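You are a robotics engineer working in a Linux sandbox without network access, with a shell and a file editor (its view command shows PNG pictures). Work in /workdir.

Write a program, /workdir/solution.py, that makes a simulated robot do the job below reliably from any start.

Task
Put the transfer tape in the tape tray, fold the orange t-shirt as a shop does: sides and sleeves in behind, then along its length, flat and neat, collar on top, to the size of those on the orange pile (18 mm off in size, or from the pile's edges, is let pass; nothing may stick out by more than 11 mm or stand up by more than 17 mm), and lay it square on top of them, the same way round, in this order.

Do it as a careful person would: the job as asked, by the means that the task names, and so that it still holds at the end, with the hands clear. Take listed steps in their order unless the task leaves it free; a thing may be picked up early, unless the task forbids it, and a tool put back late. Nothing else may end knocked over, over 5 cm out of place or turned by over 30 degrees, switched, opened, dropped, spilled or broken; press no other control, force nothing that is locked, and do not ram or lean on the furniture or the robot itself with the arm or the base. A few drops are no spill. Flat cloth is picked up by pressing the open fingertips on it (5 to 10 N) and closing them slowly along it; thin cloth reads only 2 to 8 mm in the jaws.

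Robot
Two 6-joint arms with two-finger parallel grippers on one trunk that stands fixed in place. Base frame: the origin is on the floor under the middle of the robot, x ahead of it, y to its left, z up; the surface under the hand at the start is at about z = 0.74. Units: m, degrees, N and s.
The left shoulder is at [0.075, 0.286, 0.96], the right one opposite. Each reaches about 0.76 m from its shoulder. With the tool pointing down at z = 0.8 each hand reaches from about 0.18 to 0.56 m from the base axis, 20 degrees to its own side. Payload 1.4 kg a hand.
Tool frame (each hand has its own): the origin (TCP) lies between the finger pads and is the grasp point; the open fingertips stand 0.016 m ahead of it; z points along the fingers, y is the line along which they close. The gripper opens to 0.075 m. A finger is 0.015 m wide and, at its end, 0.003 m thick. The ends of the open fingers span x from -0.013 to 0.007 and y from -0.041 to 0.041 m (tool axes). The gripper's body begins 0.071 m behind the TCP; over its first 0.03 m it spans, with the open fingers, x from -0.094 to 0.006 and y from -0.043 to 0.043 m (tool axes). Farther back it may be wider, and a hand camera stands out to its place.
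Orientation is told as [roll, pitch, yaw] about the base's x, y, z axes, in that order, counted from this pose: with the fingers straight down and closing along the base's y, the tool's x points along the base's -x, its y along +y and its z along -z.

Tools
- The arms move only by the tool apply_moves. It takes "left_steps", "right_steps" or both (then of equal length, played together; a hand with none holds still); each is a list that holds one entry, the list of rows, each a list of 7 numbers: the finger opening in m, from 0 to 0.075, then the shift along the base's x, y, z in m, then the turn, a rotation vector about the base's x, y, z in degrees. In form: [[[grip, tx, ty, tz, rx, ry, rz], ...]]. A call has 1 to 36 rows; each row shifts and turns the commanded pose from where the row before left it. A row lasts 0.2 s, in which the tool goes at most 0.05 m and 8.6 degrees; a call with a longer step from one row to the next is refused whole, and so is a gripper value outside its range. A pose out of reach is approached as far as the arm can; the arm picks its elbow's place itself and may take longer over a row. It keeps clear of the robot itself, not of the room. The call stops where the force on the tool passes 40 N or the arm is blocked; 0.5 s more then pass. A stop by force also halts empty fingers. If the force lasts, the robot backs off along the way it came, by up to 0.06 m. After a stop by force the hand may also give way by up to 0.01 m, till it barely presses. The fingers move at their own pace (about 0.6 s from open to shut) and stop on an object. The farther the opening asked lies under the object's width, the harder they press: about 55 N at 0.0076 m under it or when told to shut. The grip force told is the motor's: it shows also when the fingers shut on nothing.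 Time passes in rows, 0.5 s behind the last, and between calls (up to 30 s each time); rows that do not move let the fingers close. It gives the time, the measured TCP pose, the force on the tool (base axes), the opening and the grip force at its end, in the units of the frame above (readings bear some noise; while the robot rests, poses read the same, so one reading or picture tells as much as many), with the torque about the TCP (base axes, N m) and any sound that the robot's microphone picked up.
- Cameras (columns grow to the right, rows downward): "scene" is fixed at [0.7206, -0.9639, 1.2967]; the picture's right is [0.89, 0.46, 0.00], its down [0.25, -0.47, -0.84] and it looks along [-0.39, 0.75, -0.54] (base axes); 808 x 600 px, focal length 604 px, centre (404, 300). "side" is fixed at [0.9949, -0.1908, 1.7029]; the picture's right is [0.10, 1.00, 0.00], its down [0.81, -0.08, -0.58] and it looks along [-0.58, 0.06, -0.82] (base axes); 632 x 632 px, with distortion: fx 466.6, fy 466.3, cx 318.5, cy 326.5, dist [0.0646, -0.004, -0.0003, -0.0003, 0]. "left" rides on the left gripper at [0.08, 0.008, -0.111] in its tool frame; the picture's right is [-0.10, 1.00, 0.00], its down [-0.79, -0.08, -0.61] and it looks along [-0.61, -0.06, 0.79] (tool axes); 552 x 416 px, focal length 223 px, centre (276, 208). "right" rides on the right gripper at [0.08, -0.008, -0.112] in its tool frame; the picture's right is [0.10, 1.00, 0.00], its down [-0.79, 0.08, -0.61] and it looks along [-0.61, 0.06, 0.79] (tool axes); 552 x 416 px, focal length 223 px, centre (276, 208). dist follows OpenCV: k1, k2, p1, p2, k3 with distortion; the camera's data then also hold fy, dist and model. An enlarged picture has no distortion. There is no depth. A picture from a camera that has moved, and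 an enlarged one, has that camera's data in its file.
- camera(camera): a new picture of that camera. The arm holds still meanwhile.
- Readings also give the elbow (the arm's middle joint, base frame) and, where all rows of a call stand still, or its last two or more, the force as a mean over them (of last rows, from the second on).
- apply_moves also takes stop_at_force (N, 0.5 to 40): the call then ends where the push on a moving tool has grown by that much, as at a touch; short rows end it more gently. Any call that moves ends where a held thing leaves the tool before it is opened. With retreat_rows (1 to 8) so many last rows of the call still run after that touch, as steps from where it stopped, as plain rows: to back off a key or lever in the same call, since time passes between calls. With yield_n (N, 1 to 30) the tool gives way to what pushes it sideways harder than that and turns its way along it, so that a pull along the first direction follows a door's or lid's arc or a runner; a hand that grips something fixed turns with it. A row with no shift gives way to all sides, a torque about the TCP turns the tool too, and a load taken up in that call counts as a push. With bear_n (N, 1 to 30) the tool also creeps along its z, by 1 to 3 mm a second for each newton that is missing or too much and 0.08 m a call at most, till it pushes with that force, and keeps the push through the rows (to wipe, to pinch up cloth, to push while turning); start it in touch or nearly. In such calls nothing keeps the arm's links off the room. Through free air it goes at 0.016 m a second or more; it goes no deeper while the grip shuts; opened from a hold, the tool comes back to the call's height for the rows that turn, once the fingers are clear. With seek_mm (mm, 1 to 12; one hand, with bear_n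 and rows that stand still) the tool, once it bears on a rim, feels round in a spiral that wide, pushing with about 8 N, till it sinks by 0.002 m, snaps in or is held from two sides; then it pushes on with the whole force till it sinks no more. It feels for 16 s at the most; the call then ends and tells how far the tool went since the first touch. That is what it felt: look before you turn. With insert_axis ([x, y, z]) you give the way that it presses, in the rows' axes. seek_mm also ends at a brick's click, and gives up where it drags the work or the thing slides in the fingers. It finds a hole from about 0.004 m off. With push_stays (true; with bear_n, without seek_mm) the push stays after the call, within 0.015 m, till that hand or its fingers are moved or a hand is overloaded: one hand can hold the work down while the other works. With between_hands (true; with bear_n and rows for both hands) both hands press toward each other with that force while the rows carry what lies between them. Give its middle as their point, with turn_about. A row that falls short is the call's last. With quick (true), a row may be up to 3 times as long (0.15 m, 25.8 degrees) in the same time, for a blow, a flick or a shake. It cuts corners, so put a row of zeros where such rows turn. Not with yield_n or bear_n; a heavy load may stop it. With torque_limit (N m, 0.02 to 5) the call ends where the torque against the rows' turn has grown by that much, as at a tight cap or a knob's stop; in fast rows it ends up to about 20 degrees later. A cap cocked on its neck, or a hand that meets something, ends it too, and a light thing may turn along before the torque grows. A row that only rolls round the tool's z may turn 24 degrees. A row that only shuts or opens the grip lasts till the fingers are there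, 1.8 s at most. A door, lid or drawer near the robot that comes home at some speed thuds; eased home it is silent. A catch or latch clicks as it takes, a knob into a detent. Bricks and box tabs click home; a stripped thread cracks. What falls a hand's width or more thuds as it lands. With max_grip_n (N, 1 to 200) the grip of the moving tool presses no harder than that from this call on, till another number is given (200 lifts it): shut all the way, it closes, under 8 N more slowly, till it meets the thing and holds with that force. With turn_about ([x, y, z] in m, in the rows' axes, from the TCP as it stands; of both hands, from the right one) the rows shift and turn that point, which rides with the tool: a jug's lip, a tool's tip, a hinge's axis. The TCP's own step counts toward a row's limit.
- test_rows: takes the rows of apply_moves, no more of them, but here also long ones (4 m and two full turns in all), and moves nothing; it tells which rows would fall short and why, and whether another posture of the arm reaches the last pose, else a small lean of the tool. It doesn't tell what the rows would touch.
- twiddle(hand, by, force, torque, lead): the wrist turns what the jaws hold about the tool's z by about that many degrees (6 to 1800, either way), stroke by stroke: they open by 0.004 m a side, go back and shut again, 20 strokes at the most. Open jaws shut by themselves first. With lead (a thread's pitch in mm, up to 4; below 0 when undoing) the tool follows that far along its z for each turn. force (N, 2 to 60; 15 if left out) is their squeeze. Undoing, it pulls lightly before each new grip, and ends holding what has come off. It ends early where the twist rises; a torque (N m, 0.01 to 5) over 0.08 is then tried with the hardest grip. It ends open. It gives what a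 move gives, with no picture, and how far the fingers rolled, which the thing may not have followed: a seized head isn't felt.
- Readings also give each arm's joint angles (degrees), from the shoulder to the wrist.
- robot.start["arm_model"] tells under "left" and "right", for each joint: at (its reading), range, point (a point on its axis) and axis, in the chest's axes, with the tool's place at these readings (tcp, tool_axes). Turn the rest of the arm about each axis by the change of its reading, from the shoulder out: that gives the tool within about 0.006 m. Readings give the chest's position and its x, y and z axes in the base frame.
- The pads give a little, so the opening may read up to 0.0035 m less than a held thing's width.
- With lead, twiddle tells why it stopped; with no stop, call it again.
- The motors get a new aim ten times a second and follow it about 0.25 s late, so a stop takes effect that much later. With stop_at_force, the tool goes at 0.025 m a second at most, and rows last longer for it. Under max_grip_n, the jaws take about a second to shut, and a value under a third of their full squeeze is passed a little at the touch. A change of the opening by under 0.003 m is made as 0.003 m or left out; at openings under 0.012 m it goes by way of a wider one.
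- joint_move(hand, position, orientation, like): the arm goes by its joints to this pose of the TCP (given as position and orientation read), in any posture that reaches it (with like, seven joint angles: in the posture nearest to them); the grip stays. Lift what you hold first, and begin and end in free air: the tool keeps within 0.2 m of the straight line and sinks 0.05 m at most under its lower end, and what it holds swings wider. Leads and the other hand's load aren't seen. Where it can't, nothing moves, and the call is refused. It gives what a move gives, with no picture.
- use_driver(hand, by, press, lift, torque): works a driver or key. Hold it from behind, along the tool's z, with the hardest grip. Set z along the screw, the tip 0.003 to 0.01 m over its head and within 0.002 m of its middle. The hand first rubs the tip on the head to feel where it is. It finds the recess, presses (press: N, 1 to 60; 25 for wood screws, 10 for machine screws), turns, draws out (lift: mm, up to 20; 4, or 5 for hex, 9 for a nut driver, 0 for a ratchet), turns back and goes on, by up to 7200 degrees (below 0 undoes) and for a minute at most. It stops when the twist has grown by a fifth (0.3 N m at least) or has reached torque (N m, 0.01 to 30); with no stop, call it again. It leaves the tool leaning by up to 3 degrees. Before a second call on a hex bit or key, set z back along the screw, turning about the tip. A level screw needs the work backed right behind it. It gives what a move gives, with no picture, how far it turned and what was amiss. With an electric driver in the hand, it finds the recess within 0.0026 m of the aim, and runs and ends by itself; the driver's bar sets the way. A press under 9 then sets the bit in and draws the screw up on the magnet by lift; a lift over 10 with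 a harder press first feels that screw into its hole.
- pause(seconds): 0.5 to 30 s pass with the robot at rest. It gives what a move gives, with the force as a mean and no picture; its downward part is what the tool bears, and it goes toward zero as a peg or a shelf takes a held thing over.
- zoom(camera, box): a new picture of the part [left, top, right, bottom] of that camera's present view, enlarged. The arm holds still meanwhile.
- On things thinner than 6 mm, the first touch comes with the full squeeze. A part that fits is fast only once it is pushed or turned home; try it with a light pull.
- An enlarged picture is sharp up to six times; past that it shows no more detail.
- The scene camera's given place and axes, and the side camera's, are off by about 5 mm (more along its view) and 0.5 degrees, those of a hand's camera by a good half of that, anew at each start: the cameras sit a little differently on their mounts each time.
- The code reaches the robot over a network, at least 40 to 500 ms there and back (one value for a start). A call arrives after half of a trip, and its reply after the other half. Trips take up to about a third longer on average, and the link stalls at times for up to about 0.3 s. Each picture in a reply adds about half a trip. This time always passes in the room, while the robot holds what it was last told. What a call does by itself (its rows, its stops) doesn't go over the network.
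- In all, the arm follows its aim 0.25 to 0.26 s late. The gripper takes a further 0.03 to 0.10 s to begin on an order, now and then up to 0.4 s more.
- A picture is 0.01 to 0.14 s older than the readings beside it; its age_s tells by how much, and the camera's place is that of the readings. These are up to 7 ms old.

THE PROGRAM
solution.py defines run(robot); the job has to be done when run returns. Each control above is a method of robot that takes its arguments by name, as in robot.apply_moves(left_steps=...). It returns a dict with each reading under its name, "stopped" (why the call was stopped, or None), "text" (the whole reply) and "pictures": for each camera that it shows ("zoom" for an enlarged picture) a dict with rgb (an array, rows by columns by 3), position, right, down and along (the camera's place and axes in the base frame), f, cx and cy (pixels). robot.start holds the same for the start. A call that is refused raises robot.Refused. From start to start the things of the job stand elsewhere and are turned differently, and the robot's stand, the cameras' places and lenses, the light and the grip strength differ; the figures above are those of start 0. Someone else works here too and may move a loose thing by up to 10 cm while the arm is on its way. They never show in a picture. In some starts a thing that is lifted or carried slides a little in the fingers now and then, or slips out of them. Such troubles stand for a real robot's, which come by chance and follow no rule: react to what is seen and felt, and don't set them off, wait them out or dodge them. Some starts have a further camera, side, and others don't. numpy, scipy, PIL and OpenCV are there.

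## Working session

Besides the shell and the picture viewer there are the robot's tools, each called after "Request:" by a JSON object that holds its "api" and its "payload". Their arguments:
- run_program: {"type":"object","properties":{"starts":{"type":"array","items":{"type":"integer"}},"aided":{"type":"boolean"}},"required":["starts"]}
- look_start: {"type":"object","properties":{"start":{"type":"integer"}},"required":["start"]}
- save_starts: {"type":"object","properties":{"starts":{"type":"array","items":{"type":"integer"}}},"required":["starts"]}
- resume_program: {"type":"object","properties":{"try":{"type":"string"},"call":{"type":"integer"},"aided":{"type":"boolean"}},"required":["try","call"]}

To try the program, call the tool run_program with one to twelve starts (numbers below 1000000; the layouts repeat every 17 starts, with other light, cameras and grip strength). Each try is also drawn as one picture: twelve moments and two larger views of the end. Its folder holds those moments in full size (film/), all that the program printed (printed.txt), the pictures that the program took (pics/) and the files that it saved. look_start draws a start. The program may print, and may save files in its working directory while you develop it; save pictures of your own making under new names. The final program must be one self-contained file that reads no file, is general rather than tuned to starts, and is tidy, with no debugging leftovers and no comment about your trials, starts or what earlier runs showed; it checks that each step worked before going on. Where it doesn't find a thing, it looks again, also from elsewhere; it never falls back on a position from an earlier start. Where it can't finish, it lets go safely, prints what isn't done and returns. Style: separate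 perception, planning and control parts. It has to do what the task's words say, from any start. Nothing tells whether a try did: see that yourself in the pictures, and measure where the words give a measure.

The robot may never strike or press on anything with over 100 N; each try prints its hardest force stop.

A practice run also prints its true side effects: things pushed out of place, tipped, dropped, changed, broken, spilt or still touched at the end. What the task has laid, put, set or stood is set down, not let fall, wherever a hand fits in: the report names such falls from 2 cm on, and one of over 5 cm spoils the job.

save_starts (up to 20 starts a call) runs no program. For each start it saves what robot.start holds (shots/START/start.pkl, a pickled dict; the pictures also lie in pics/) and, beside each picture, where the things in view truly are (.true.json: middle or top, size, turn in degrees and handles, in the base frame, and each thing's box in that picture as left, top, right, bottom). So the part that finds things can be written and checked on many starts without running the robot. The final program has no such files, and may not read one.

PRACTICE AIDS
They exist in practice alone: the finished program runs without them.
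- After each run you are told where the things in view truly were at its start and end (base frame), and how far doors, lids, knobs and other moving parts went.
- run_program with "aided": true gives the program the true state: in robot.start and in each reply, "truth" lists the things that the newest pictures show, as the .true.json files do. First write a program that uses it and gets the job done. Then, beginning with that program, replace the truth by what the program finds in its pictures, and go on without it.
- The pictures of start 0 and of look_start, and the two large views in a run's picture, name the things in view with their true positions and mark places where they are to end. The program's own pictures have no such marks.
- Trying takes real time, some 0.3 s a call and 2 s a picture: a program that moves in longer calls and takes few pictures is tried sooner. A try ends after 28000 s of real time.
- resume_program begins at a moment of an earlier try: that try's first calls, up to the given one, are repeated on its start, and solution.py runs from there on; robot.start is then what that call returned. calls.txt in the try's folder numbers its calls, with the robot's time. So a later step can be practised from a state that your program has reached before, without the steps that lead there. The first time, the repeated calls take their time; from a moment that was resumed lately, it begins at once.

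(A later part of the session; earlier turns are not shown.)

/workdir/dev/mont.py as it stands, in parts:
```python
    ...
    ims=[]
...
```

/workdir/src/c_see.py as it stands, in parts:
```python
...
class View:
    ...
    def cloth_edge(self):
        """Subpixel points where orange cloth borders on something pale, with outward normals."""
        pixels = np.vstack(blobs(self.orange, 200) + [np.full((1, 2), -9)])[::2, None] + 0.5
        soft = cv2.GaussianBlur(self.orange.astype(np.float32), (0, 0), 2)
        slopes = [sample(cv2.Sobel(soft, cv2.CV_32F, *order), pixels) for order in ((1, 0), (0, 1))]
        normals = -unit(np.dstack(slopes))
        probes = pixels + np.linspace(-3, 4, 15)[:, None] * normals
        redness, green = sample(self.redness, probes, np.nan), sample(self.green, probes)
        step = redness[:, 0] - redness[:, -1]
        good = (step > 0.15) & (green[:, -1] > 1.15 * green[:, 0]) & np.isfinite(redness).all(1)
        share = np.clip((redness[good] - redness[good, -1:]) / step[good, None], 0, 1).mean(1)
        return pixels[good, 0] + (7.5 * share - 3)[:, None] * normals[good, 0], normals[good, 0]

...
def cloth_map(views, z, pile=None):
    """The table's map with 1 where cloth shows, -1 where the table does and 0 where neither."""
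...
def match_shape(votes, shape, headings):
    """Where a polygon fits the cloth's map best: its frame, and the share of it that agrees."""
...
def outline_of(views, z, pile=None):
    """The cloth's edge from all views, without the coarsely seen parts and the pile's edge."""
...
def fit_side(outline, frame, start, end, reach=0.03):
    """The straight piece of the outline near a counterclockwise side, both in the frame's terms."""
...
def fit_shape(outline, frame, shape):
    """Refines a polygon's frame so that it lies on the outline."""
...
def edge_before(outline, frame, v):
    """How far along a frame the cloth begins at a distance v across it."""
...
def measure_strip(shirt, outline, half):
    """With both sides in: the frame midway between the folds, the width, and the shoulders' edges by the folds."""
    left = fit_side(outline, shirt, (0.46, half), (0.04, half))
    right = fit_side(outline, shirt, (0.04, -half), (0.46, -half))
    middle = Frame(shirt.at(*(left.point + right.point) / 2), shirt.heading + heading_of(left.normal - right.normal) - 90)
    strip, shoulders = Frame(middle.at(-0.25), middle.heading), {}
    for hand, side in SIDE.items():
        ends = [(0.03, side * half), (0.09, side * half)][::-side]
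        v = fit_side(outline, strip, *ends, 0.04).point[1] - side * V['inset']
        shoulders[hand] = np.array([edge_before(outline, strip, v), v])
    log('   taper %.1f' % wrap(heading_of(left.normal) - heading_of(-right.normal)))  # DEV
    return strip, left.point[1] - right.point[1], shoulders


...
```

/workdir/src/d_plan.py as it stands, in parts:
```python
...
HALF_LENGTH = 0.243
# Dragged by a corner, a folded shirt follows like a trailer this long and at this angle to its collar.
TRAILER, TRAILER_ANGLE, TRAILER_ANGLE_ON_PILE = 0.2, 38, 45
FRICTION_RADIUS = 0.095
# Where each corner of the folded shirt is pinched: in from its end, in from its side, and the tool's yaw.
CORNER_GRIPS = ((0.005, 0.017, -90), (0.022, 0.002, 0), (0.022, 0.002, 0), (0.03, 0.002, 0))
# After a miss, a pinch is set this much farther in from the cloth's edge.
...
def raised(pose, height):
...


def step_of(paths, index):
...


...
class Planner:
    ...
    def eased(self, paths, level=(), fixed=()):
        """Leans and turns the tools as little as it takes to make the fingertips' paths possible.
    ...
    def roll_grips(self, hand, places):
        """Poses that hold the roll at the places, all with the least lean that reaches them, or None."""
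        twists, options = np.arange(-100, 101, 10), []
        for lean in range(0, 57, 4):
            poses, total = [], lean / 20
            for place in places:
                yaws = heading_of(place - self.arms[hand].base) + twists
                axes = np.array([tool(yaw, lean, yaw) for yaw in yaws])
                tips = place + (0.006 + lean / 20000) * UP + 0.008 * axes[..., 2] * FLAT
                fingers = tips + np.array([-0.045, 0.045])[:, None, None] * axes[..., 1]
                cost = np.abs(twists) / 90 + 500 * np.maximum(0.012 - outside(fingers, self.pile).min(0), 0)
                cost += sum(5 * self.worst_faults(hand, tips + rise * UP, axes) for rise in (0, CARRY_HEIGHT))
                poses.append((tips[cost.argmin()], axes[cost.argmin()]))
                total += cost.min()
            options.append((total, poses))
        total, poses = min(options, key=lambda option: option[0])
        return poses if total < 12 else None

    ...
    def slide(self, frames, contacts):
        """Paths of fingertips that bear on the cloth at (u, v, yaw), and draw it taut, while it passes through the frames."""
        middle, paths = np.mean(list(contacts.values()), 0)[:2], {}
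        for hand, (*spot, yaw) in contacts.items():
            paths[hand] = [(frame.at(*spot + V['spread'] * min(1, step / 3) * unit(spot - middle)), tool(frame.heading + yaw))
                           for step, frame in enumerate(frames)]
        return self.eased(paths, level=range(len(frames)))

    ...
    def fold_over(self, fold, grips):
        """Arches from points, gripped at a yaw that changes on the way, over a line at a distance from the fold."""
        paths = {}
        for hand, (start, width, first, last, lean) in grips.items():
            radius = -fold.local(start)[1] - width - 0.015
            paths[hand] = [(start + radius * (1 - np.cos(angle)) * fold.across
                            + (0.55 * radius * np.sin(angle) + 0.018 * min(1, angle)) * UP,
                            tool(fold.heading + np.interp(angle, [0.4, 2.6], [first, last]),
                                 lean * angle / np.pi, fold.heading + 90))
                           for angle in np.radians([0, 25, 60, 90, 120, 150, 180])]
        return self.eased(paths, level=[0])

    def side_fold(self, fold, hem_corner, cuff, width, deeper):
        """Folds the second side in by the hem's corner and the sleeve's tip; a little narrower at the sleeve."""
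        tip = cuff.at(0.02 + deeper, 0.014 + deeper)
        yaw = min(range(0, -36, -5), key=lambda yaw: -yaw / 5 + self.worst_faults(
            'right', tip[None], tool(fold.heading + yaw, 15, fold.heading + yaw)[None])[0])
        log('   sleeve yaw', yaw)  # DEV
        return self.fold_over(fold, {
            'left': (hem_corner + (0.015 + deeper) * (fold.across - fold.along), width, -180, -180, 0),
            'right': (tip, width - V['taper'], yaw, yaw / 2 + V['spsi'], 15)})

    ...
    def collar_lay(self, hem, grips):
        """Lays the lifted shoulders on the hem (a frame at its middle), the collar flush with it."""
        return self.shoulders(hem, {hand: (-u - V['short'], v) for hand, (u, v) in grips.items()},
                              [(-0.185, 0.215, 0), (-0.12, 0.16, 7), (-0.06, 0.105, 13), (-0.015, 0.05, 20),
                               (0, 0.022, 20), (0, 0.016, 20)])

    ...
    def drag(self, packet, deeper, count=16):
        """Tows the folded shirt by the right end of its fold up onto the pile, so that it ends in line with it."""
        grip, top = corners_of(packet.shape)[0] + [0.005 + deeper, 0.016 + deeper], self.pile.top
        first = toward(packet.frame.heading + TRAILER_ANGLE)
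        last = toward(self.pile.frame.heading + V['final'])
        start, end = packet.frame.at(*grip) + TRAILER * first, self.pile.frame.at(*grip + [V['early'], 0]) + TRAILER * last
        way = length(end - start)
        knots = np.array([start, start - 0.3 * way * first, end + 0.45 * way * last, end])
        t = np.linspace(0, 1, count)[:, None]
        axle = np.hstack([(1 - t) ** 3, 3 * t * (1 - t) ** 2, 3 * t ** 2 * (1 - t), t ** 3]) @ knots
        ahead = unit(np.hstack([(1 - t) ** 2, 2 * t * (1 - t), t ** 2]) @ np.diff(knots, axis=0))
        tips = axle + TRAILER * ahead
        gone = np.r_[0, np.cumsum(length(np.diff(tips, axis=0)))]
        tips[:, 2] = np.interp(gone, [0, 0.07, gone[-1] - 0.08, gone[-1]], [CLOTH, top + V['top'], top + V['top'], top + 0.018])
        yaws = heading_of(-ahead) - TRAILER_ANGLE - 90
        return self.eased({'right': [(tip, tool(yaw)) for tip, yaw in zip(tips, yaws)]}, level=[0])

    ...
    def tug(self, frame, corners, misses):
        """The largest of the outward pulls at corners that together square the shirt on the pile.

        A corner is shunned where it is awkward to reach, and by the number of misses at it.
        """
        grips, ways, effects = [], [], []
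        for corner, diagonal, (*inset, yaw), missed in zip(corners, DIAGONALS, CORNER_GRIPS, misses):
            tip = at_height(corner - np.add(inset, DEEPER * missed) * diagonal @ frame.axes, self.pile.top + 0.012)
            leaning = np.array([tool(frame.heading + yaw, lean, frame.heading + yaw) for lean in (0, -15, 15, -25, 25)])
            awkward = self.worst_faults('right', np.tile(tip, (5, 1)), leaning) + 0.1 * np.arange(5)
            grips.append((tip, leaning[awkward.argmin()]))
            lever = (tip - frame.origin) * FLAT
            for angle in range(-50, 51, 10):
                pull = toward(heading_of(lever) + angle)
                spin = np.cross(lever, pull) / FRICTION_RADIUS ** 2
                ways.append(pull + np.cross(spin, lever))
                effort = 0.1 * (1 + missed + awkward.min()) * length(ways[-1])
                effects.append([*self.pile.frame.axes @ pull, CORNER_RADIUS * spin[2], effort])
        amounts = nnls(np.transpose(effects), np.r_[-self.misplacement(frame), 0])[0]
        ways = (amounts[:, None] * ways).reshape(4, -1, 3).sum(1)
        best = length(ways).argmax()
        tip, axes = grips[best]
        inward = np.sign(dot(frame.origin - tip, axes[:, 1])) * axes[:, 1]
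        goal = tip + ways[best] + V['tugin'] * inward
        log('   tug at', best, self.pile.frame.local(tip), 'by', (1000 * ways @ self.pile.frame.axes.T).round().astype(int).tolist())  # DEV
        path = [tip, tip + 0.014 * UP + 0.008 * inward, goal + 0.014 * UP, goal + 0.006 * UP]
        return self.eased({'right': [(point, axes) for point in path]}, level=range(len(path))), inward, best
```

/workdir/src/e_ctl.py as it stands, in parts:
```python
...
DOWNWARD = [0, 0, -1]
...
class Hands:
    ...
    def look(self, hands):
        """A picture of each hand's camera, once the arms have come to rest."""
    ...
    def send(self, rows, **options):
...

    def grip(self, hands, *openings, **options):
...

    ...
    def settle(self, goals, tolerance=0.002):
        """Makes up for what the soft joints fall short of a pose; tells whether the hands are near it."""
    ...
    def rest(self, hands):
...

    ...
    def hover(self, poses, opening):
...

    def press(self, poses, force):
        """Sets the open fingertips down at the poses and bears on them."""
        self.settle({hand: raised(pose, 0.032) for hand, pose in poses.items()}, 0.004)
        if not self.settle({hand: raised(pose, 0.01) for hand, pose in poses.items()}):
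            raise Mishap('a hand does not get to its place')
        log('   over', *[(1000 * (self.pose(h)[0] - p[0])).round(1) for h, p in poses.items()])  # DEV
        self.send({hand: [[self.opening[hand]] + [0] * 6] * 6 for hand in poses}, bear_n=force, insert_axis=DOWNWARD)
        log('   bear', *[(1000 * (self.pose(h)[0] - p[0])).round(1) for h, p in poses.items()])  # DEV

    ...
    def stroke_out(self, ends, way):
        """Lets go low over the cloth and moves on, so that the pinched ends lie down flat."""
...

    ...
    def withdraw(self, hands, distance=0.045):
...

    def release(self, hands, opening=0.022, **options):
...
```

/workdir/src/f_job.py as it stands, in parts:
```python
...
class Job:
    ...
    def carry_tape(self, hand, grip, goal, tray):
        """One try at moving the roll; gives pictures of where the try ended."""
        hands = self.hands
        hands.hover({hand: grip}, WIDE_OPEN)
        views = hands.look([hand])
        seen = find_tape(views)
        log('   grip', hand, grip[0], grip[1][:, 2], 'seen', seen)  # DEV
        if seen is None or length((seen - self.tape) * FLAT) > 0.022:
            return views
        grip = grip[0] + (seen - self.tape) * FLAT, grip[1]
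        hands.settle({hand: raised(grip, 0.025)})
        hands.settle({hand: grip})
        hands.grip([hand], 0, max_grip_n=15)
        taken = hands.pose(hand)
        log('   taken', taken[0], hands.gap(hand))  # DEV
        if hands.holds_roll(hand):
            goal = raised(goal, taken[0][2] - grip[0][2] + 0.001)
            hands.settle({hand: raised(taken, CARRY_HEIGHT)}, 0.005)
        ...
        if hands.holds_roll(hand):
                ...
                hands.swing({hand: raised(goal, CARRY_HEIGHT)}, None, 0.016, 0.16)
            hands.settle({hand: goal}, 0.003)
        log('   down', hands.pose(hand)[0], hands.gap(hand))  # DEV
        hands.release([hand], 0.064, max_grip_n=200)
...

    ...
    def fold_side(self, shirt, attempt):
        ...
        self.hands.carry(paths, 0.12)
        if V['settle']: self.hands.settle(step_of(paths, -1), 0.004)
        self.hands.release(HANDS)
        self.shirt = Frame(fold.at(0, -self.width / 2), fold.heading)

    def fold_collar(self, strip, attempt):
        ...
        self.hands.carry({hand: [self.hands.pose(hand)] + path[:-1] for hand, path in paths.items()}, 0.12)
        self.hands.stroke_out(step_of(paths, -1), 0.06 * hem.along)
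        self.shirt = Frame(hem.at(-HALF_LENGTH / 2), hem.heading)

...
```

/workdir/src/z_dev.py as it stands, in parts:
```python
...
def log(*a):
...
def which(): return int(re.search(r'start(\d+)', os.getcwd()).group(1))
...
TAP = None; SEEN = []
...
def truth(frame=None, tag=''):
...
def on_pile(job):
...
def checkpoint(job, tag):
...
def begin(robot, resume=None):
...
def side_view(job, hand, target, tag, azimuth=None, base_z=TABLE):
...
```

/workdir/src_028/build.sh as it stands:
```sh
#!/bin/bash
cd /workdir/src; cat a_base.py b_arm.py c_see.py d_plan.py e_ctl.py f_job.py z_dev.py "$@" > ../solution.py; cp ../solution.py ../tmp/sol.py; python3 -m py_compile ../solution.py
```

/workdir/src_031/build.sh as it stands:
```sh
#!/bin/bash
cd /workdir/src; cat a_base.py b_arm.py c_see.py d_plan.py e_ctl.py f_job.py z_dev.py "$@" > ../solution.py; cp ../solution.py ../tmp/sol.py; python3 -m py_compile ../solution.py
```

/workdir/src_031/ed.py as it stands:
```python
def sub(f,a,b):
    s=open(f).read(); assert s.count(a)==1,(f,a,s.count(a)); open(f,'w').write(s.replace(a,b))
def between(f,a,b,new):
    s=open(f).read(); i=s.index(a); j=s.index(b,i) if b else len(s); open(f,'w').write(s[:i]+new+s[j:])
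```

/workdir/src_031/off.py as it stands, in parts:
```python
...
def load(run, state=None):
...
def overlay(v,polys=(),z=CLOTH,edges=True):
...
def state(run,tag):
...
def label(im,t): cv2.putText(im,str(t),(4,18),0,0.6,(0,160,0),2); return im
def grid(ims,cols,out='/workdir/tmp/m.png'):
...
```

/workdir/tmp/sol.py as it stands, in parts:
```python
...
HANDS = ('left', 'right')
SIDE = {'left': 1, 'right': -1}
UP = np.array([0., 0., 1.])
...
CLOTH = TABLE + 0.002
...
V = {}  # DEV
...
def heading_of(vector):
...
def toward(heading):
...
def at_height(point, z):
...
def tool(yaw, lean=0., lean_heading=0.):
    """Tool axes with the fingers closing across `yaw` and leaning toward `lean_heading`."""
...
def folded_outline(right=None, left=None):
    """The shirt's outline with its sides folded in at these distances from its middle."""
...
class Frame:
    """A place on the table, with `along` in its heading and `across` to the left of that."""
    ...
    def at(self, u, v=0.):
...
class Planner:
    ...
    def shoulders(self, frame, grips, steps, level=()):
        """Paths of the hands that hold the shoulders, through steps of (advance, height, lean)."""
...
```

View /workdir/tmp/m.png

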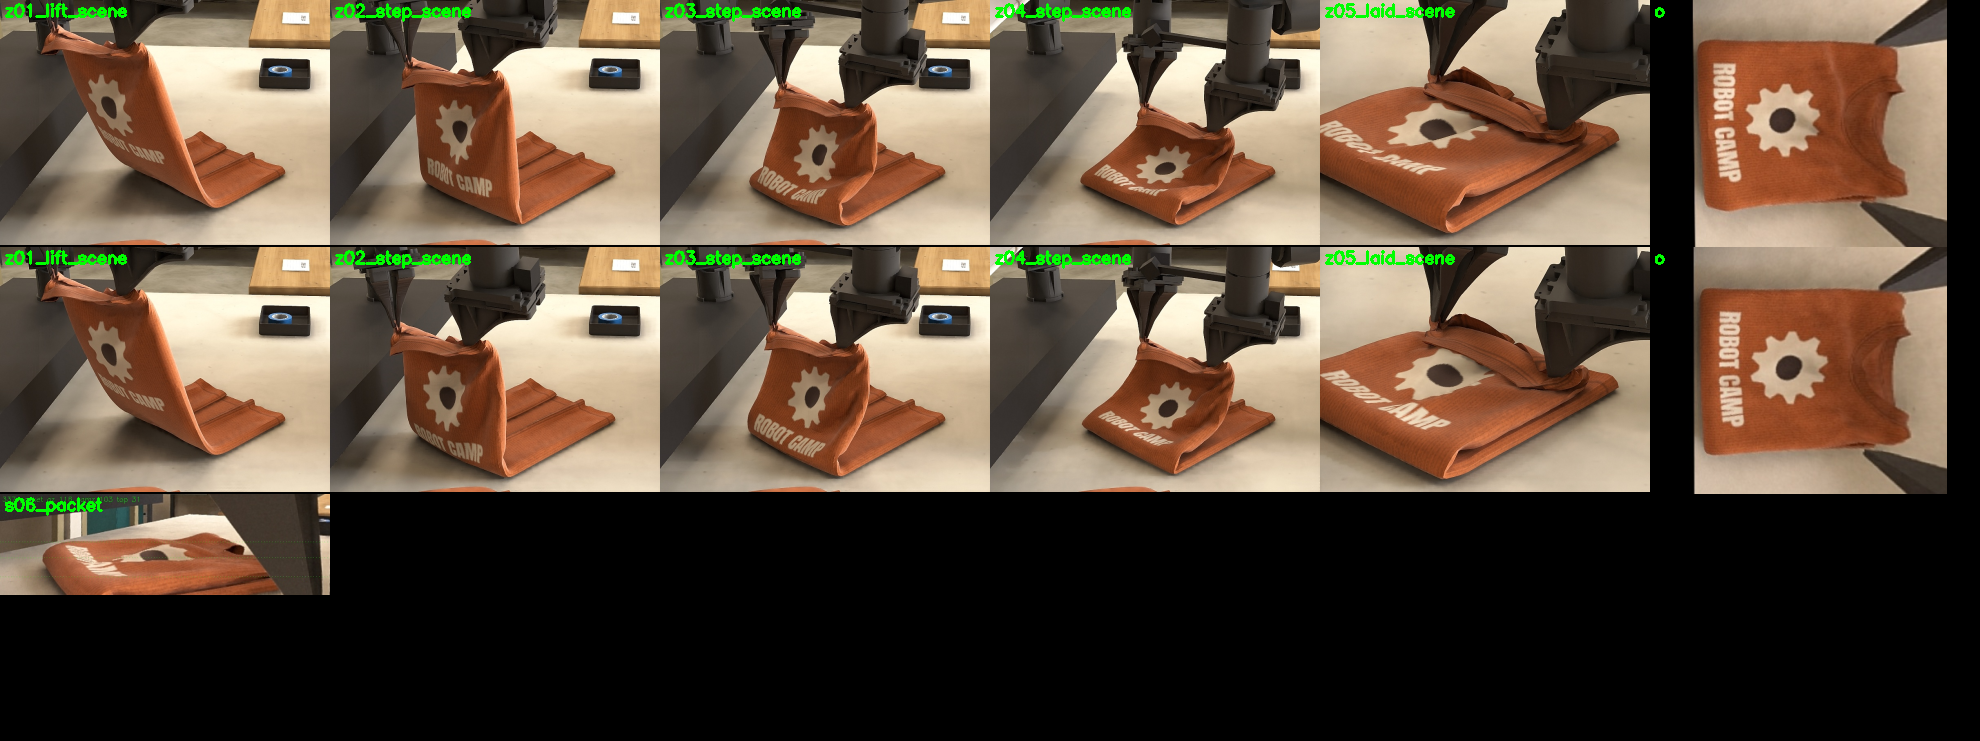

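```bash
cd /workdir; cat > tmp/queue <<'E'
h=0.028,steps=[(-0.217,0.17,0),(-0.147,0.155,7),(-0.072,0.11,13),(-0.015,0.05,20),(0,0.034,20),(0,0.028,20)]
h=0.028,steps=[(-0.217,0.15,0),(-0.147,0.145,7),(-0.072,0.11,13),(-0.015,0.05,20),(0,0.034,20),(0,0.028,20)]
E
```

```text
(no output)
```

Request:
{"api": "resume_program", "payload": {"try": "033_start337", "call": 220, "aided": true}}

```text
start 337: the program ran to its end; ended at 319 s after 14 calls; force stops 0; side effects: none; picture: runs/040_start337/film.png
truly, at the start (base frame, m): transfer tape middle [0.665, -0.256, 0.75], turned 87.0 degrees; tape tray top [0.5, 0.5, 0.744], turned -90.0 degrees; orange t-shirt middle [0.412, 0.091, 0.742], its own corners (two of the hem, then the upper outer ends) [[0.681, -0.076, 0.742], [0.661, 0.288, 0.743], [0.27, 0.358, 0.743], [0.301, -0.19, 0.743]], the middle of its top edge [0.188, 0.079, 0.742], 100% lying open; folded orange t-shirt middle [0.313, -0.324, 0.771], turned -67.0 degrees; folded orange t-shirt middle [0.315, -0.329, 0.75], turned -70.0 degrees; tape tray middle [0.5, 0.5, 0.754], turned -90.0 degrees
truly, at the end (base frame, m): transfer tape middle [0.489, 0.497, 0.754], turned -174.0 degrees; tape tray top [0.5, 0.5, 0.744], turned -90.0 degrees; orange t-shirt middle [0.365, 0.022, 0.751], its own corners (two of the hem, then the upper outer ends) [[0.411, 0.12, 0.747], [0.456, 0.085, 0.753], [0.347, 0.071, 0.755], [0.432, 0.009, 0.754]], the middle of its top edge [0.447, 0.11, 0.742], 27% lying open; tape tray middle [0.5, 0.5, 0.754], turned -90.0 degrees; folded orange t-shirt middle [0.313, -0.324, 0.771], turned -67.0 degrees; folded orange t-shirt middle [0.315, -0.329, 0.75], turned -70.0 degrees
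```

Request:
{"api": "resume_program", "payload": {"try": "033_start337", "call": 220, "aided": true}}

```text
start 337: the program ran to its end; ended at 318 s after 13 calls; force stops 0; side effects: none; picture: runs/041_start337/film.png
truly, at the start (base frame, m): transfer tape middle [0.665, -0.256, 0.75], turned 87.0 degrees; tape tray top [0.5, 0.5, 0.744], turned -90.0 degrees; orange t-shirt middle [0.412, 0.091, 0.742], its own corners (two of the hem, then the upper outer ends) [[0.681, -0.076, 0.742], [0.661, 0.288, 0.743], [0.27, 0.358, 0.743], [0.301, -0.19, 0.743]], the middle of its top edge [0.188, 0.079, 0.742], 100% lying open; folded orange t-shirt middle [0.313, -0.324, 0.771], turned -67.0 degrees; folded orange t-shirt middle [0.315, -0.329, 0.75], turned -70.0 degrees; tape tray middle [0.5, 0.5, 0.754], turned -90.0 degrees
truly, at the end (base frame, m): transfer tape middle [0.489, 0.497, 0.754], turned -174.0 degrees; tape tray top [0.5, 0.5, 0.744], turned -90.0 degrees; orange t-shirt middle [0.365, 0.022, 0.751], its own corners (two of the hem, then the upper outer ends) [[0.41, 0.12, 0.747], [0.456, 0.084, 0.753], [0.347, 0.071, 0.755], [0.431, 0.009, 0.754]], the middle of its top edge [0.447, 0.109, 0.742], 27% lying open; tape tray middle [0.5, 0.5, 0.754], turned -90.0 degrees; folded orange t-shirt middle [0.313, -0.324, 0.771], turned -67.0 degrees; folded orange t-shirt middle [0.315, -0.329, 0.75], turned -70.0 degrees
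```

```bash
cd /workdir; for r in 040 041; do cat runs/${r}_start337/log.txt | grep -E "TRUTH|np.fl|Err|NOTE" | cut -c1-230; done; python3 dev/mont.py 4 400 runs/040_start337/{z0*,o.jpg} runs/041_start337/{z0*,o.jpg}
```

```text
(np.float64(0.02596960249734437), array([12.,  8.,  0., 26., 15.,  1.]))
   TRUTH  {'corners': [[13, -88, 19], [-2, 96, 11], [-219, 99, 16], [-212, -103, 5]], 'own_corners': [[-2, 23, 7], [-2, -34, 13], [-80, 43, 15], [-76, -62, 14]], 'neck': [[12, -11, 2]]} 0.777
(np.float64(0.025970283701798325), array([12.,  8.,  0., 26., 15.,  1.]))
   TRUTH  {'corners': [[14, -89, 15], [-3, 96, 12], [-217, 99, 19], [-213, -104, 6]], 'own_corners': [[-3, 24, 7], [-3, -35, 13], [-80, 43, 15], [-77, -61, 14]], 'neck': [[12, -12, 2]]} 0.774
```

View /workdir/tmp/m.png

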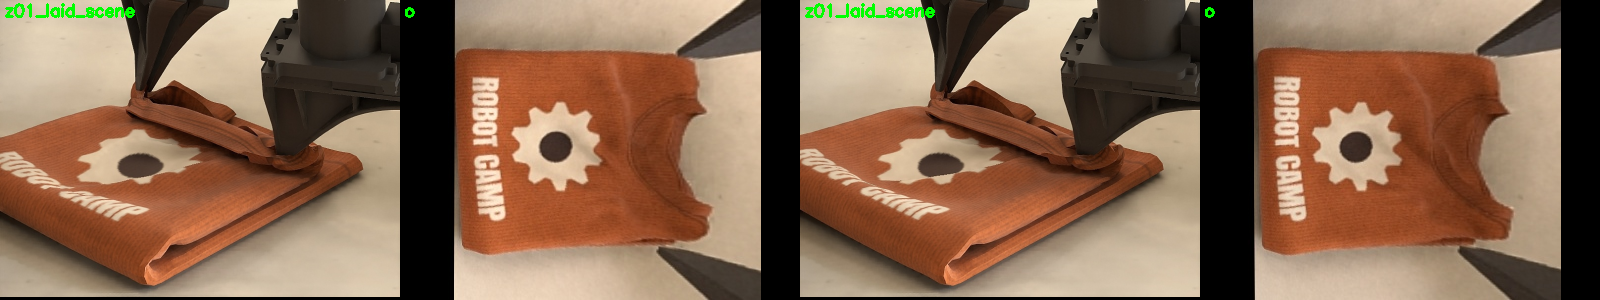

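```bash
cd /workdir; cat > tmp/queue <<'E'
h=0.028,film=1,pull=-0.025,way=0.08,steps=[(-0.217,0.165,0),(-0.155,0.145,7),(-0.09,0.10,13),(-0.04,0.05,20),(-0.025,0.034,20),(-0.025,0.028,20)]
E
```

```text
(no output)
```

Request:
{"api": "resume_program", "payload": {"try": "033_start337", "call": 220, "aided": true}}

```text
start 337: the program ran to its end; ended at 320 s after 19 calls; force stops 0; side effects: none; picture: runs/042_start337/film.png
truly, at the start (base frame, m): transfer tape middle [0.665, -0.256, 0.75], turned 87.0 degrees; tape tray top [0.5, 0.5, 0.744], turned -90.0 degrees; orange t-shirt middle [0.412, 0.091, 0.742], its own corners (two of the hem, then the upper outer ends) [[0.681, -0.076, 0.742], [0.661, 0.288, 0.743], [0.27, 0.358, 0.743], [0.301, -0.19, 0.743]], the middle of its top edge [0.188, 0.079, 0.742], 100% lying open; folded orange t-shirt middle [0.313, -0.324, 0.771], turned -67.0 degrees; folded orange t-shirt middle [0.315, -0.329, 0.75], turned -70.0 degrees; tape tray middle [0.5, 0.5, 0.754], turned -90.0 degrees
truly, at the end (base frame, m): transfer tape middle [0.489, 0.497, 0.754], turned -174.0 degrees; tape tray top [0.5, 0.5, 0.744], turned -90.0 degrees; orange t-shirt middle [0.355, 0.009, 0.751], its own corners (two of the hem, then the upper outer ends) [[0.41, 0.121, 0.748], [0.457, 0.081, 0.757], [0.337, 0.038, 0.753], [0.415, -0.012, 0.754]], the middle of its top edge [0.429, 0.093, 0.754], 27% lying open; tape tray middle [0.5, 0.5, 0.754], turned -90.0 degrees; folded orange t-shirt middle [0.313, -0.324, 0.771], turned -67.0 degrees; folded orange t-shirt middle [0.315, -0.329, 0.75], turned -70.0 degrees
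```

```bash
cd /workdir; for r in 042; do cat runs/${r}_start337/log.txt | grep -E "TRUTH|np.fl|Err|NOTE" | cut -c1-230; done; python3 dev/mont.py 3 560 runs/042_start337/{z0*,o.jpg}
```

```text
(np.float64(0.019855294245503877), array([12.,  8.,  0., 23., 10.,  1.]))
   TRUTH  {'corners': [[-1, -100, 2], [-3, 94, 12], [-230, 99, 18], [-227, -103, 18]], 'own_corners': [[-2, 24, 8], [-4, -37, 17], [-112, 31, 13], [-104, -61, 14]], 'neck': [[-12, -8, 14]]} 0.777
```

View /workdir/tmp/m.png

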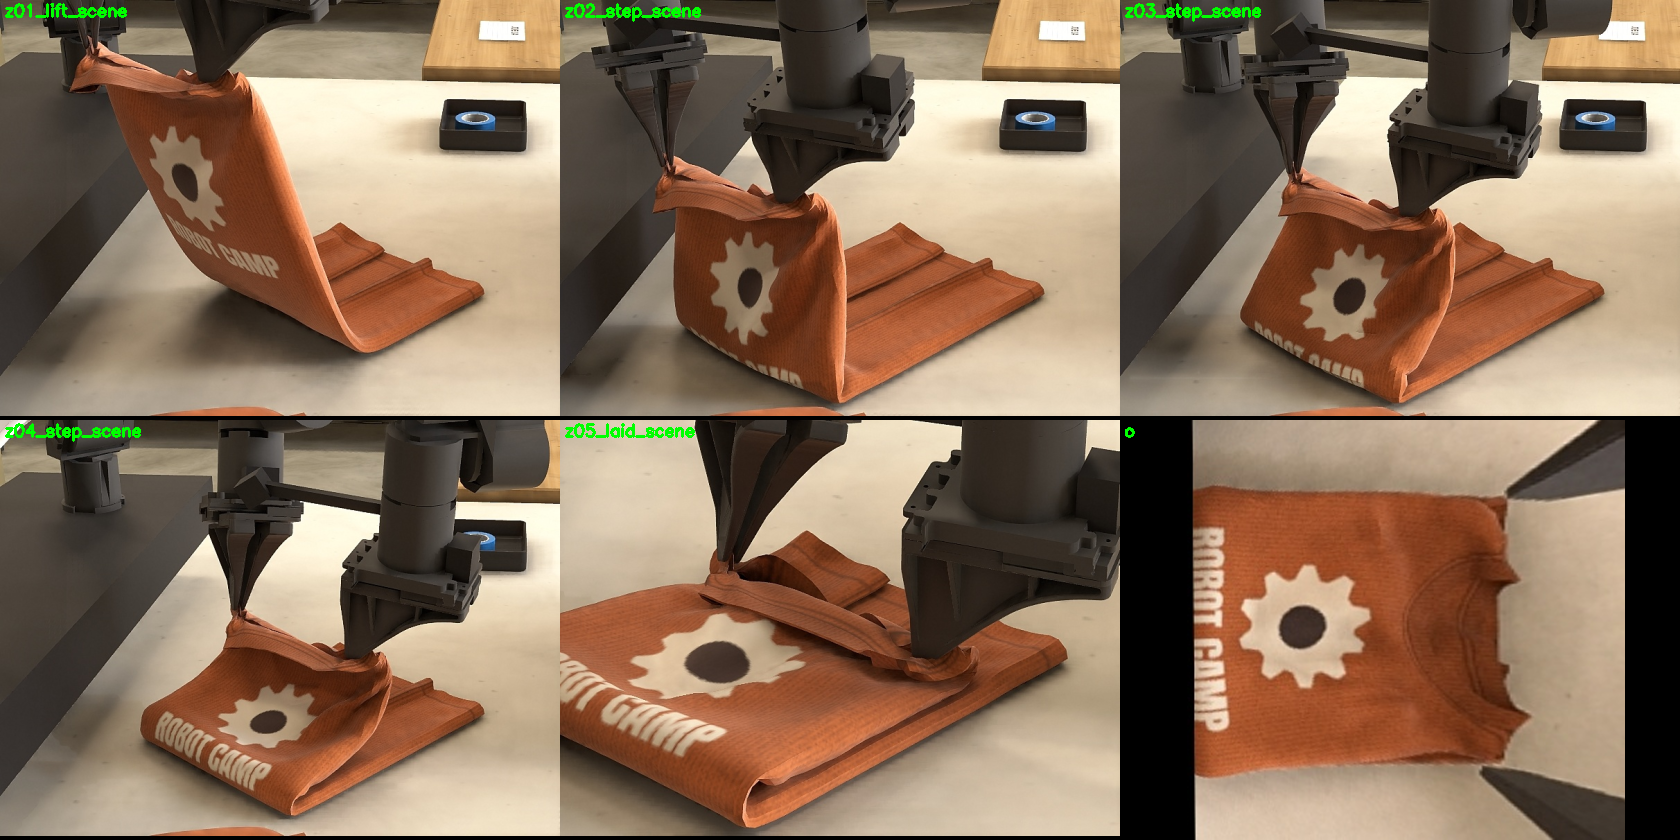

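```bash
cd /workdir; cat > tmp/u4.py <<'E'
import pickle,re,cv2,sys,numpy as np
sys.path.insert(0,'/workdir/src')
from off import grid,label
ims=[]
for s in (337,341,346,345):
    d=f'/workdir/runs/033_start{s}/'; cp={m[0]:int(m[1]) for m in re.findall(r'CHECKPOINT (\w+) call (\d+)',open(d+'log.txt').read())}
    xs=[x for x in pickle.load(open(d+'seen.pkl','rb')) if x[0]<=cp['fold_in_half']][-2:]
    for x in xs: ims.append(label(cv2.imdecode(x[2]['rgb'],1)[:330,40:512,::-1].copy(),f'{s}{x[1]}'))
    t=xs[-1][5]['orange t-shirt']; print(s,t['neck'],t['top_z'],[x[3][0].round(3) for x in xs])
grid(ims,4)
E
python3 tmp/u4.py
```

```text
337 [0.25, -0.135, 0.993] 1.019 [array([ 0.21 , -0.058,  1.004]), array([ 0.322, -0.158,  1.005])]
341 [0.247, -0.263, 0.982] 1.014 [array([ 0.19 , -0.203,  1.02 ]), array([ 0.321, -0.283,  1.007])]
346 [0.247, -0.277, 1.003] 1.021 [array([ 0.209, -0.183,  1.004]), array([ 0.31 , -0.299,  1.008])]
345 [0.24, -0.189, 0.996] 1.017 [array([ 0.203, -0.111,  1.007]), array([ 0.317, -0.216,  1.008])]
```

View /workdir/tmp/m.png

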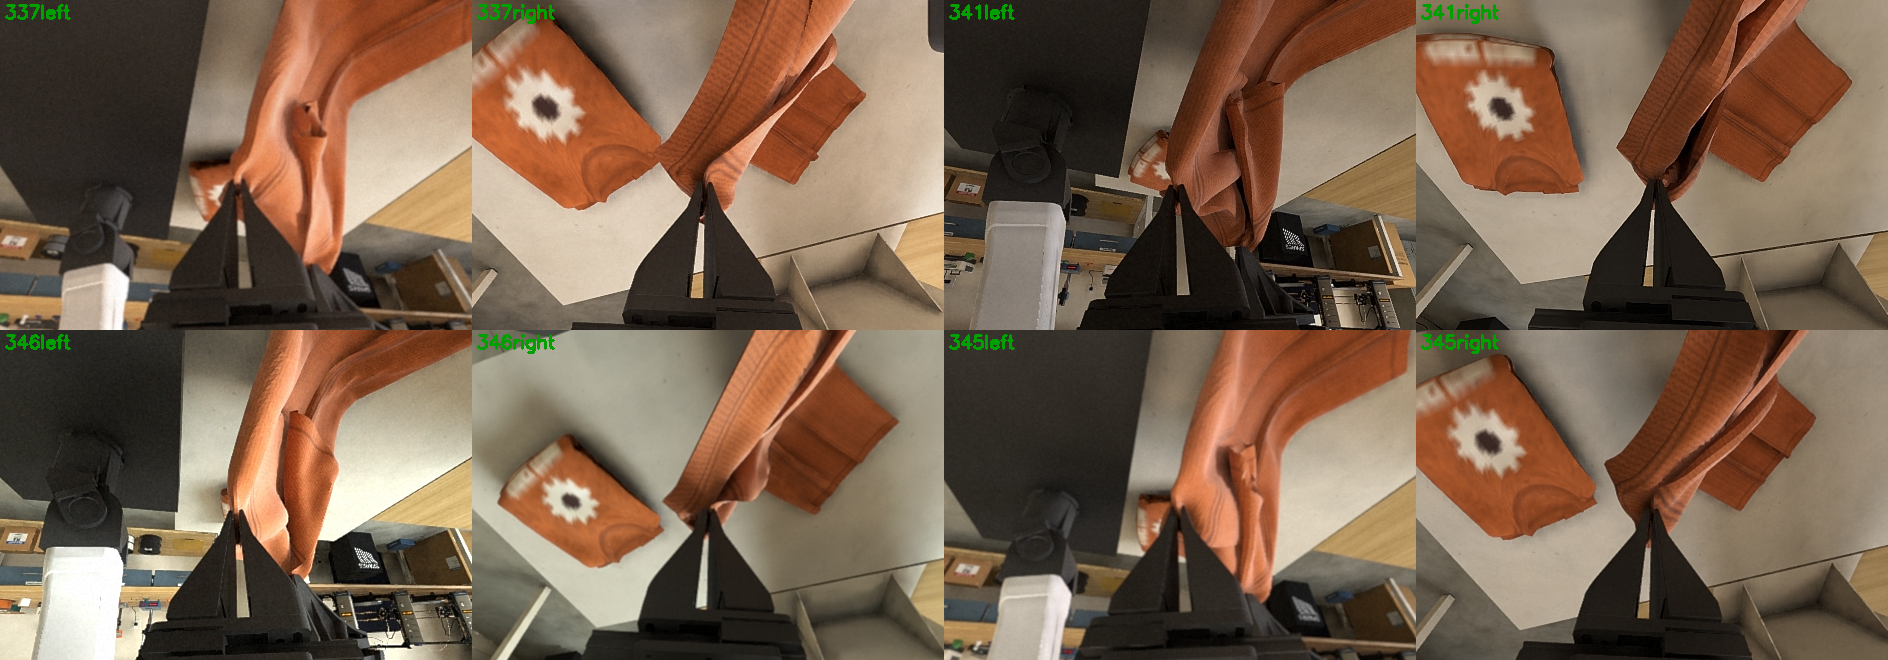

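```bash
cd /workdir/src; python3 - <<'E'
from ed import *
# tape
sub('d_plan.py',"tips = place + (0.006 + lean / 20000) * UP","tips = place + (0.009 + lean / 20000) * UP")
sub('f_job.py',"goal = raised(goal, taken[0][2] - grip[0][2] + 0.001)","goal = raised(goal, taken[0][2] - grip[0][2])")
sub('f_job.py',"            hands.settle({hand: goal}, 0.003)\n","            hands.settle({hand: raised(goal, 0.016)}, 0.004)\n            hands.bear([hand], 2)\n")
sub('e_ctl.py',"""    def press(self, poses, force):""","""    def bear(self, hands, force):
        \"\"\"Lets the hands sink till they bear on something with this force.\"\"\"
        self.grip(hands, *[self.opening[hand] for hand in hands][:1] * 6, bear_n=force, insert_axis=DOWNWARD)

    def press(self, poses, force):""")
sub('e_ctl.py',"        self.send({hand: [[self.opening[hand]] + [0] * 6] * 6 for hand in poses}, bear_n=force, insert_axis=DOWNWARD)\n","        self.bear(poses, force)\n")
sub('e_ctl.py',"        self.grip(hands, *[self.opening[hand] for hand in hands][:1] * 6, bear_n=force, insert_axis=DOWNWARD)\n","        self.send({hand: [[self.opening[hand]] + [0] * 6] * 6 for hand in hands}, bear_n=force, insert_axis=DOWNWARD)\n")
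# collar
sub('d_plan.py',"""[(-0.185, 0.215, 0), (-0.12, 0.16, 7), (-0.06, 0.105, 13), (-0.015, 0.05, 20),
                               (0, 0.022, 20), (0, 0.016, 20)])""","""[(-0.19, 0.165, 0), (-0.13, 0.145, 7), (-0.065, 0.1, 13), (-0.015, 0.05, 20),
                               (0, V['high'] + 0.006, 20), (0, V['high'], 20)])""")
sub('f_job.py',"0.06 * hem.along","0.08 * hem.along")
# sleeve
sub('d_plan.py',"for hand, (start, width, first, last, lean) in grips.items():","for hand, (start, width, first, last, lean, height) in grips.items():")
sub('d_plan.py',"0.018 * min(1, angle)","height * min(1, angle)")
sub('d_plan.py',"width, -180, -180, 0),","width, -180, -180, 0, 0.018),")
sub('d_plan.py',"yaw / 2 + V['spsi'], 15)})","yaw / 2, 15, V['sleeve'] or 0.018)})")
sub('f_job.py',"""        if V['settle']: self.hands.settle(step_of(paths, -1), 0.004)
        self.hands.release(HANDS)
""","""        if V['sleeve']: self.hands.stroke_out(step_of(paths, -1), 0.035 * fold.across)
        else: self.hands.release(HANDS)
""")
# drag and tugs
sub('d_plan.py',"""# Dragged by a corner, a folded shirt follows like a trailer this long and at this angle to its collar.
TRAILER, TRAILER_ANGLE, TRAILER_ANGLE_ON_PILE = 0.2, 38, 45""","""# Dragged by a corner, a folded shirt follows like a trailer this long, and lags by this angle up the pile.
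TRAILER, TRAILER_LAG = 0.2, 4""")
sub('d_plan.py',"""        first = toward(packet.frame.heading + TRAILER_ANGLE)
        last = toward(self.pile.frame.heading + V['final'])
""","""        angle = heading_of(-grip)
        log('   trailer %.1f' % angle)  # DEV
        first, last = toward(packet.frame.heading + angle), toward(self.pile.frame.heading + angle + V['final'])
""")
sub('d_plan.py',"heading_of(-ahead) - TRAILER_ANGLE - 90","heading_of(-ahead) - angle - 90")
sub('d_plan.py',"""# Where each corner of the folded shirt is pinched: in from its end, in from its side, and the tool's yaw.
CORNER_GRIPS = ((0.005, 0.017, -90), (0.022, 0.002, 0), (0.022, 0.002, 0), (0.03, 0.002, 0))""","""# How each corner of the folded shirt is pinched: in from its end, in from its side, the tool's yaw, and the risk.
CORNER_GRIPS = ((0.005, 0.017, -90, 1), (0.002, 0.017, -90, 3), (0.002, 0.017, -90, 3), (0.03, 0.002, 0, 1))""")
sub('d_plan.py',"(*inset, yaw), missed in","(*inset, yaw, risk), missed in")
sub('d_plan.py',"0.1 * (1 + missed + awkward.min())","0.1 * (risk + missed + awkward.min())")
sub('d_plan.py',"goal = tip + ways[best] + V['tugin'] * inward","goal = tip + ways[best]")
sub('d_plan.py',"V['spread']","0.006")
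E
cat > x1.py <<'E'
def variants(k):
    V.update(less=0.007,taper=0.005,sleeve=[0,0.024,0.029][k%3],depth=0.02,inset=0.018,slack=0.003,short=[0.045,0.055][k%2],high=[0.026,0.031][k//2%2],top=0.06,final=4,early=0.005,fopen=0.034); log(V)
def main(robot):
    job = begin(robot); variants(which()%12); hands = job.hands
    for step in ('survey', 'put_tape_away', 'fold_first_side', 'fold_second_side', 'fold_in_half','lay_on_pile','square_on_pile'):
        getattr(job, step)(); checkpoint(job, step)
    P = job.planner; pile = P.pile
    def views(tag):
        hands.rest(['right']); side_view(job, 'left', pile.frame.origin, tag, pile.frame.heading + 90, 0.781); hands.rest(['left'])
    views('end')
    for u, v in ((-0.085, 0.0), (-0.03, 0), (0.03, 0)):
        pose = P.eased({'right': [(at_height(pile.frame.at(u, v), 0.81), tool(pile.frame.heading))]}, level=[0])['right'][0]
        hands.hover({'right': pose}, 0.075); hands.press({'right': pose}, 3); hands.withdraw(['right'], 0.07); hands.look(['right']); log('PAT', u, v, TAP.truth['orange t-shirt']['top_z'])
    views('pat'); on_pile(job)
    job.hands.rest(HANDS)
E
./build.sh x1.py; cd ..; cat > tmp/u5.py <<'E'
import sys; sys.path.insert(0,'/workdir/src')
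from off import *
V.update(inset=0.018)
arms,views=load('033_start336'); st=state('033_start336','fold_second_side'); shirt=st['state']['shirt']; pile=st['pile']
vs=[v for v in views if v.call>st['calls']]; print(len(vs))
half=(pile.width-0.005)/2; shape=folded_outline(half,half)
for n in (4,6,8,10):
    frame,agree=match_shape(cloth_map(vs[:n],CLOTH,pile),shape,shirt.heading+np.arange(-30,31,3))
    o=outline_of(vs[:n],CLOTH+0.002,pile); f=fit_shape(o,frame,shape)
    try: print(n,agree,measure_strip(f,o,half)[1:])
    except Trouble as t: print(n,agree,t)
grid([overlay(v) for v in vs[:4]],2)
E
python3 tmp/u5.py; sed -i 's/green\[:, -1\] > 1.15 \* green\[:, 0\]/green[:, -1] > 0.85 * green[:, 0]/' src/c_see.py; (cd src; ./build.sh x1.py); python3 tmp/u5.py
```

```text
10
4 0.90691245 an edge of the cloth is not where it should be
6 0.90707767 an edge of the cloth is not where it should be
8 0.92334074 an edge of the cloth is not where it should be
10 0.9228551 an edge of the cloth is not where it should be
10
   taper 0.9
4 0.90691245 (np.float64(0.20051298998079123), {'left': array([0.0039, 0.0867]), 'right': array([ 0.0039, -0.0809])})
   taper 0.9
6 0.90707767 (np.float64(0.19992199740536787), {'left': array([0.0019, 0.0804]), 'right': array([ 0.0041, -0.0809])})
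   taper 0.8
8 0.92334074 (np.float64(0.20001245694110362), {'left': array([0.0028, 0.0826]), 'right': array([ 0.0045, -0.0808])})
   taper 0.9
10 0.9228551 (np.float64(0.20028514927755628), {'left': array([0.0032, 0.0829]), 'right': array([ 0.0052, -0.0807])})
```

View /workdir/tmp/m.png

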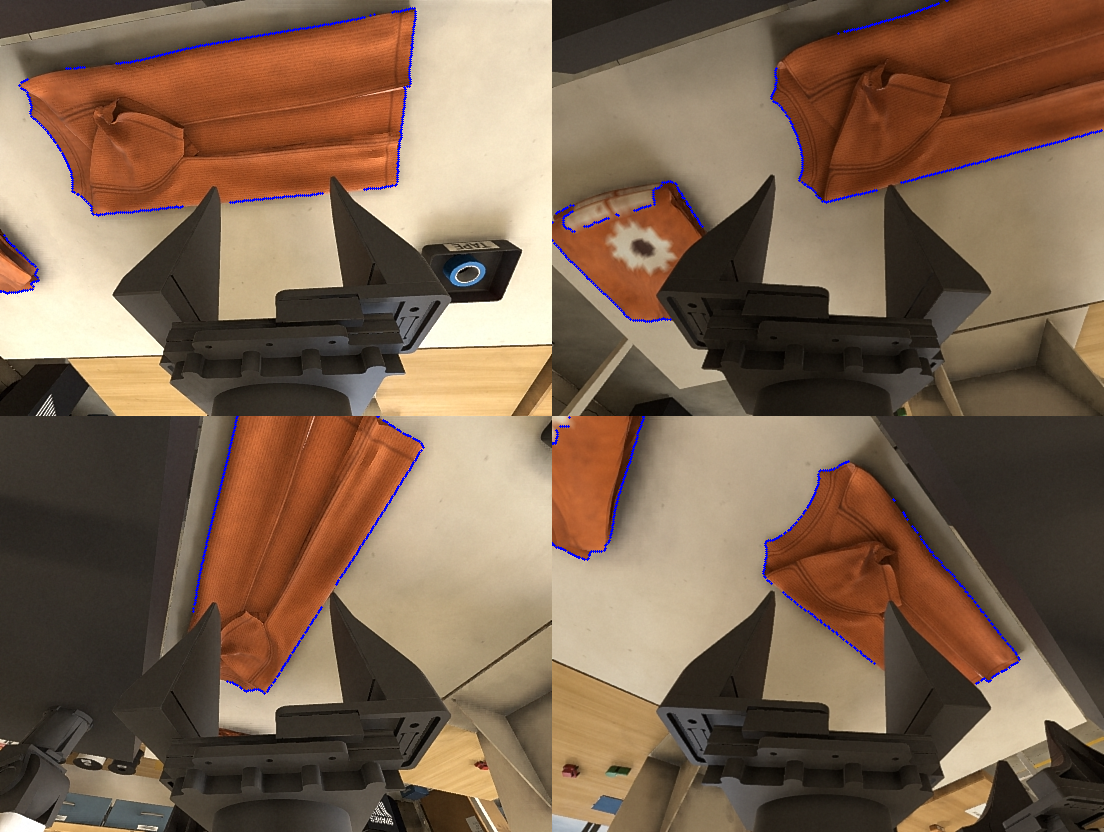

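```bash
cd /workdir/src; python3 - <<'E'
from ed import *
sub('c_see.py',"0.85 * green[:, 0]","0.78 * green[:, 0]")
sub('c_see.py',"""    strip, shoulders = Frame(middle.at(-0.25), middle.heading), {}
    for hand, side in SIDE.items():
        ends = [(0.03, side * half), (0.09, side * half)][::-side]
        v = fit_side(outline, strip, *ends, 0.04).point[1] - side * V['inset']
        shoulders[hand] = np.array([edge_before(outline, strip, v), v])
""","""    strip, width, shoulders = Frame(middle.at(-0.25), middle.heading), left.point[1] - right.point[1], {}
    for hand, side in SIDE.items():
        fold = side * width / 2
        with suppress(Trouble):
            fold = fit_side(outline, strip, *[(0.03, fold), (0.09, fold)][::-side], 0.04).point[1]
        v = fold - side * V['inset']
        shoulders[hand] = np.array([edge_before(outline, strip, v), v])
""")
sub('c_see.py',"return strip, left.point[1] - right.point[1], shoulders","return strip, width, shoulders")
E
./build.sh x1.py; cd ..; python3 tmp/u5.py | head -3; cat tmp/t5.py | head -40
```

```text
10
   taper 0.8
4 0.90691245 (np.float64(0.20069403771130861), {'left': array([0.0039, 0.0848]), 'right': array([ 0.004 , -0.0811])})
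import sys; sys.path.insert(0,'/workdir/tmp')
from t4 import *
sol.log=lambda *a:None
rect=rectangle(-.117,.117,-.105,.105)
for i,k in enumerate(range(17)):
    variants(i%12)
    P,sh,tape=layout(k); t0=time.time(); out=[]
    paths,e=P.spin(Cloth(sh,SHIRT,None)); out.append(P.last); fr=Frame(Frame(e.at(.23),92).at(-.23),92)
    paths,laid=P.flip(fr,0.102); out.append(P.last)
    laid=Frame(laid.at(0,0.01),90); fold=Frame(laid.at(0,0.102),90); cuff=Frame(laid.at(0.102,-0.286),90+32)
    p=P.side_fold(fold,laid.at(0.484,-0.182),cuff,0.204,0); out.append(P.last); yaw=heading_of(p['right'][0][1][:,1])-180
    paths,strip=P.strip_slide(Cloth(laid,folded_outline(.1,.1),None)); out.append(P.last); strip=Frame(strip.at(0.008,-0.012),strip.heading+3.5)
    g={'left':(0.03,0.081),'right':(0.024,-0.081)}
    p=P.collar_lift(strip,g); out.append(P.last)
    hem=Frame(strip.at(0.205,-0.01),strip.heading)
    P.collar_lay(hem,g); out.append(P.last)
    pk=Box(Frame(hem.at(-0.122),hem.heading),0.244,0.212,0.77,rect)
    paths,f=P.packet_slide(pk)
    P.drag(pk._replace(frame=f),0); out.append(P.last)
    for d in DIAGONALS:
        F=Frame(P.pile.frame.at(*-0.015*d),P.pile.frame.heading); b=P.tug(F,F.world(corners_of(rect)),np.zeros(4))[2]; out.append((P.last[0],np.r_[b,P.last[1]]))
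    print(k,'%.0f'%yaw,*['%.1f%s'%(x[0],str(x[1].astype(int).tolist()).replace(' ','')) for x in out[-4:]],'%.1fs'%(time.time()-t0))
```

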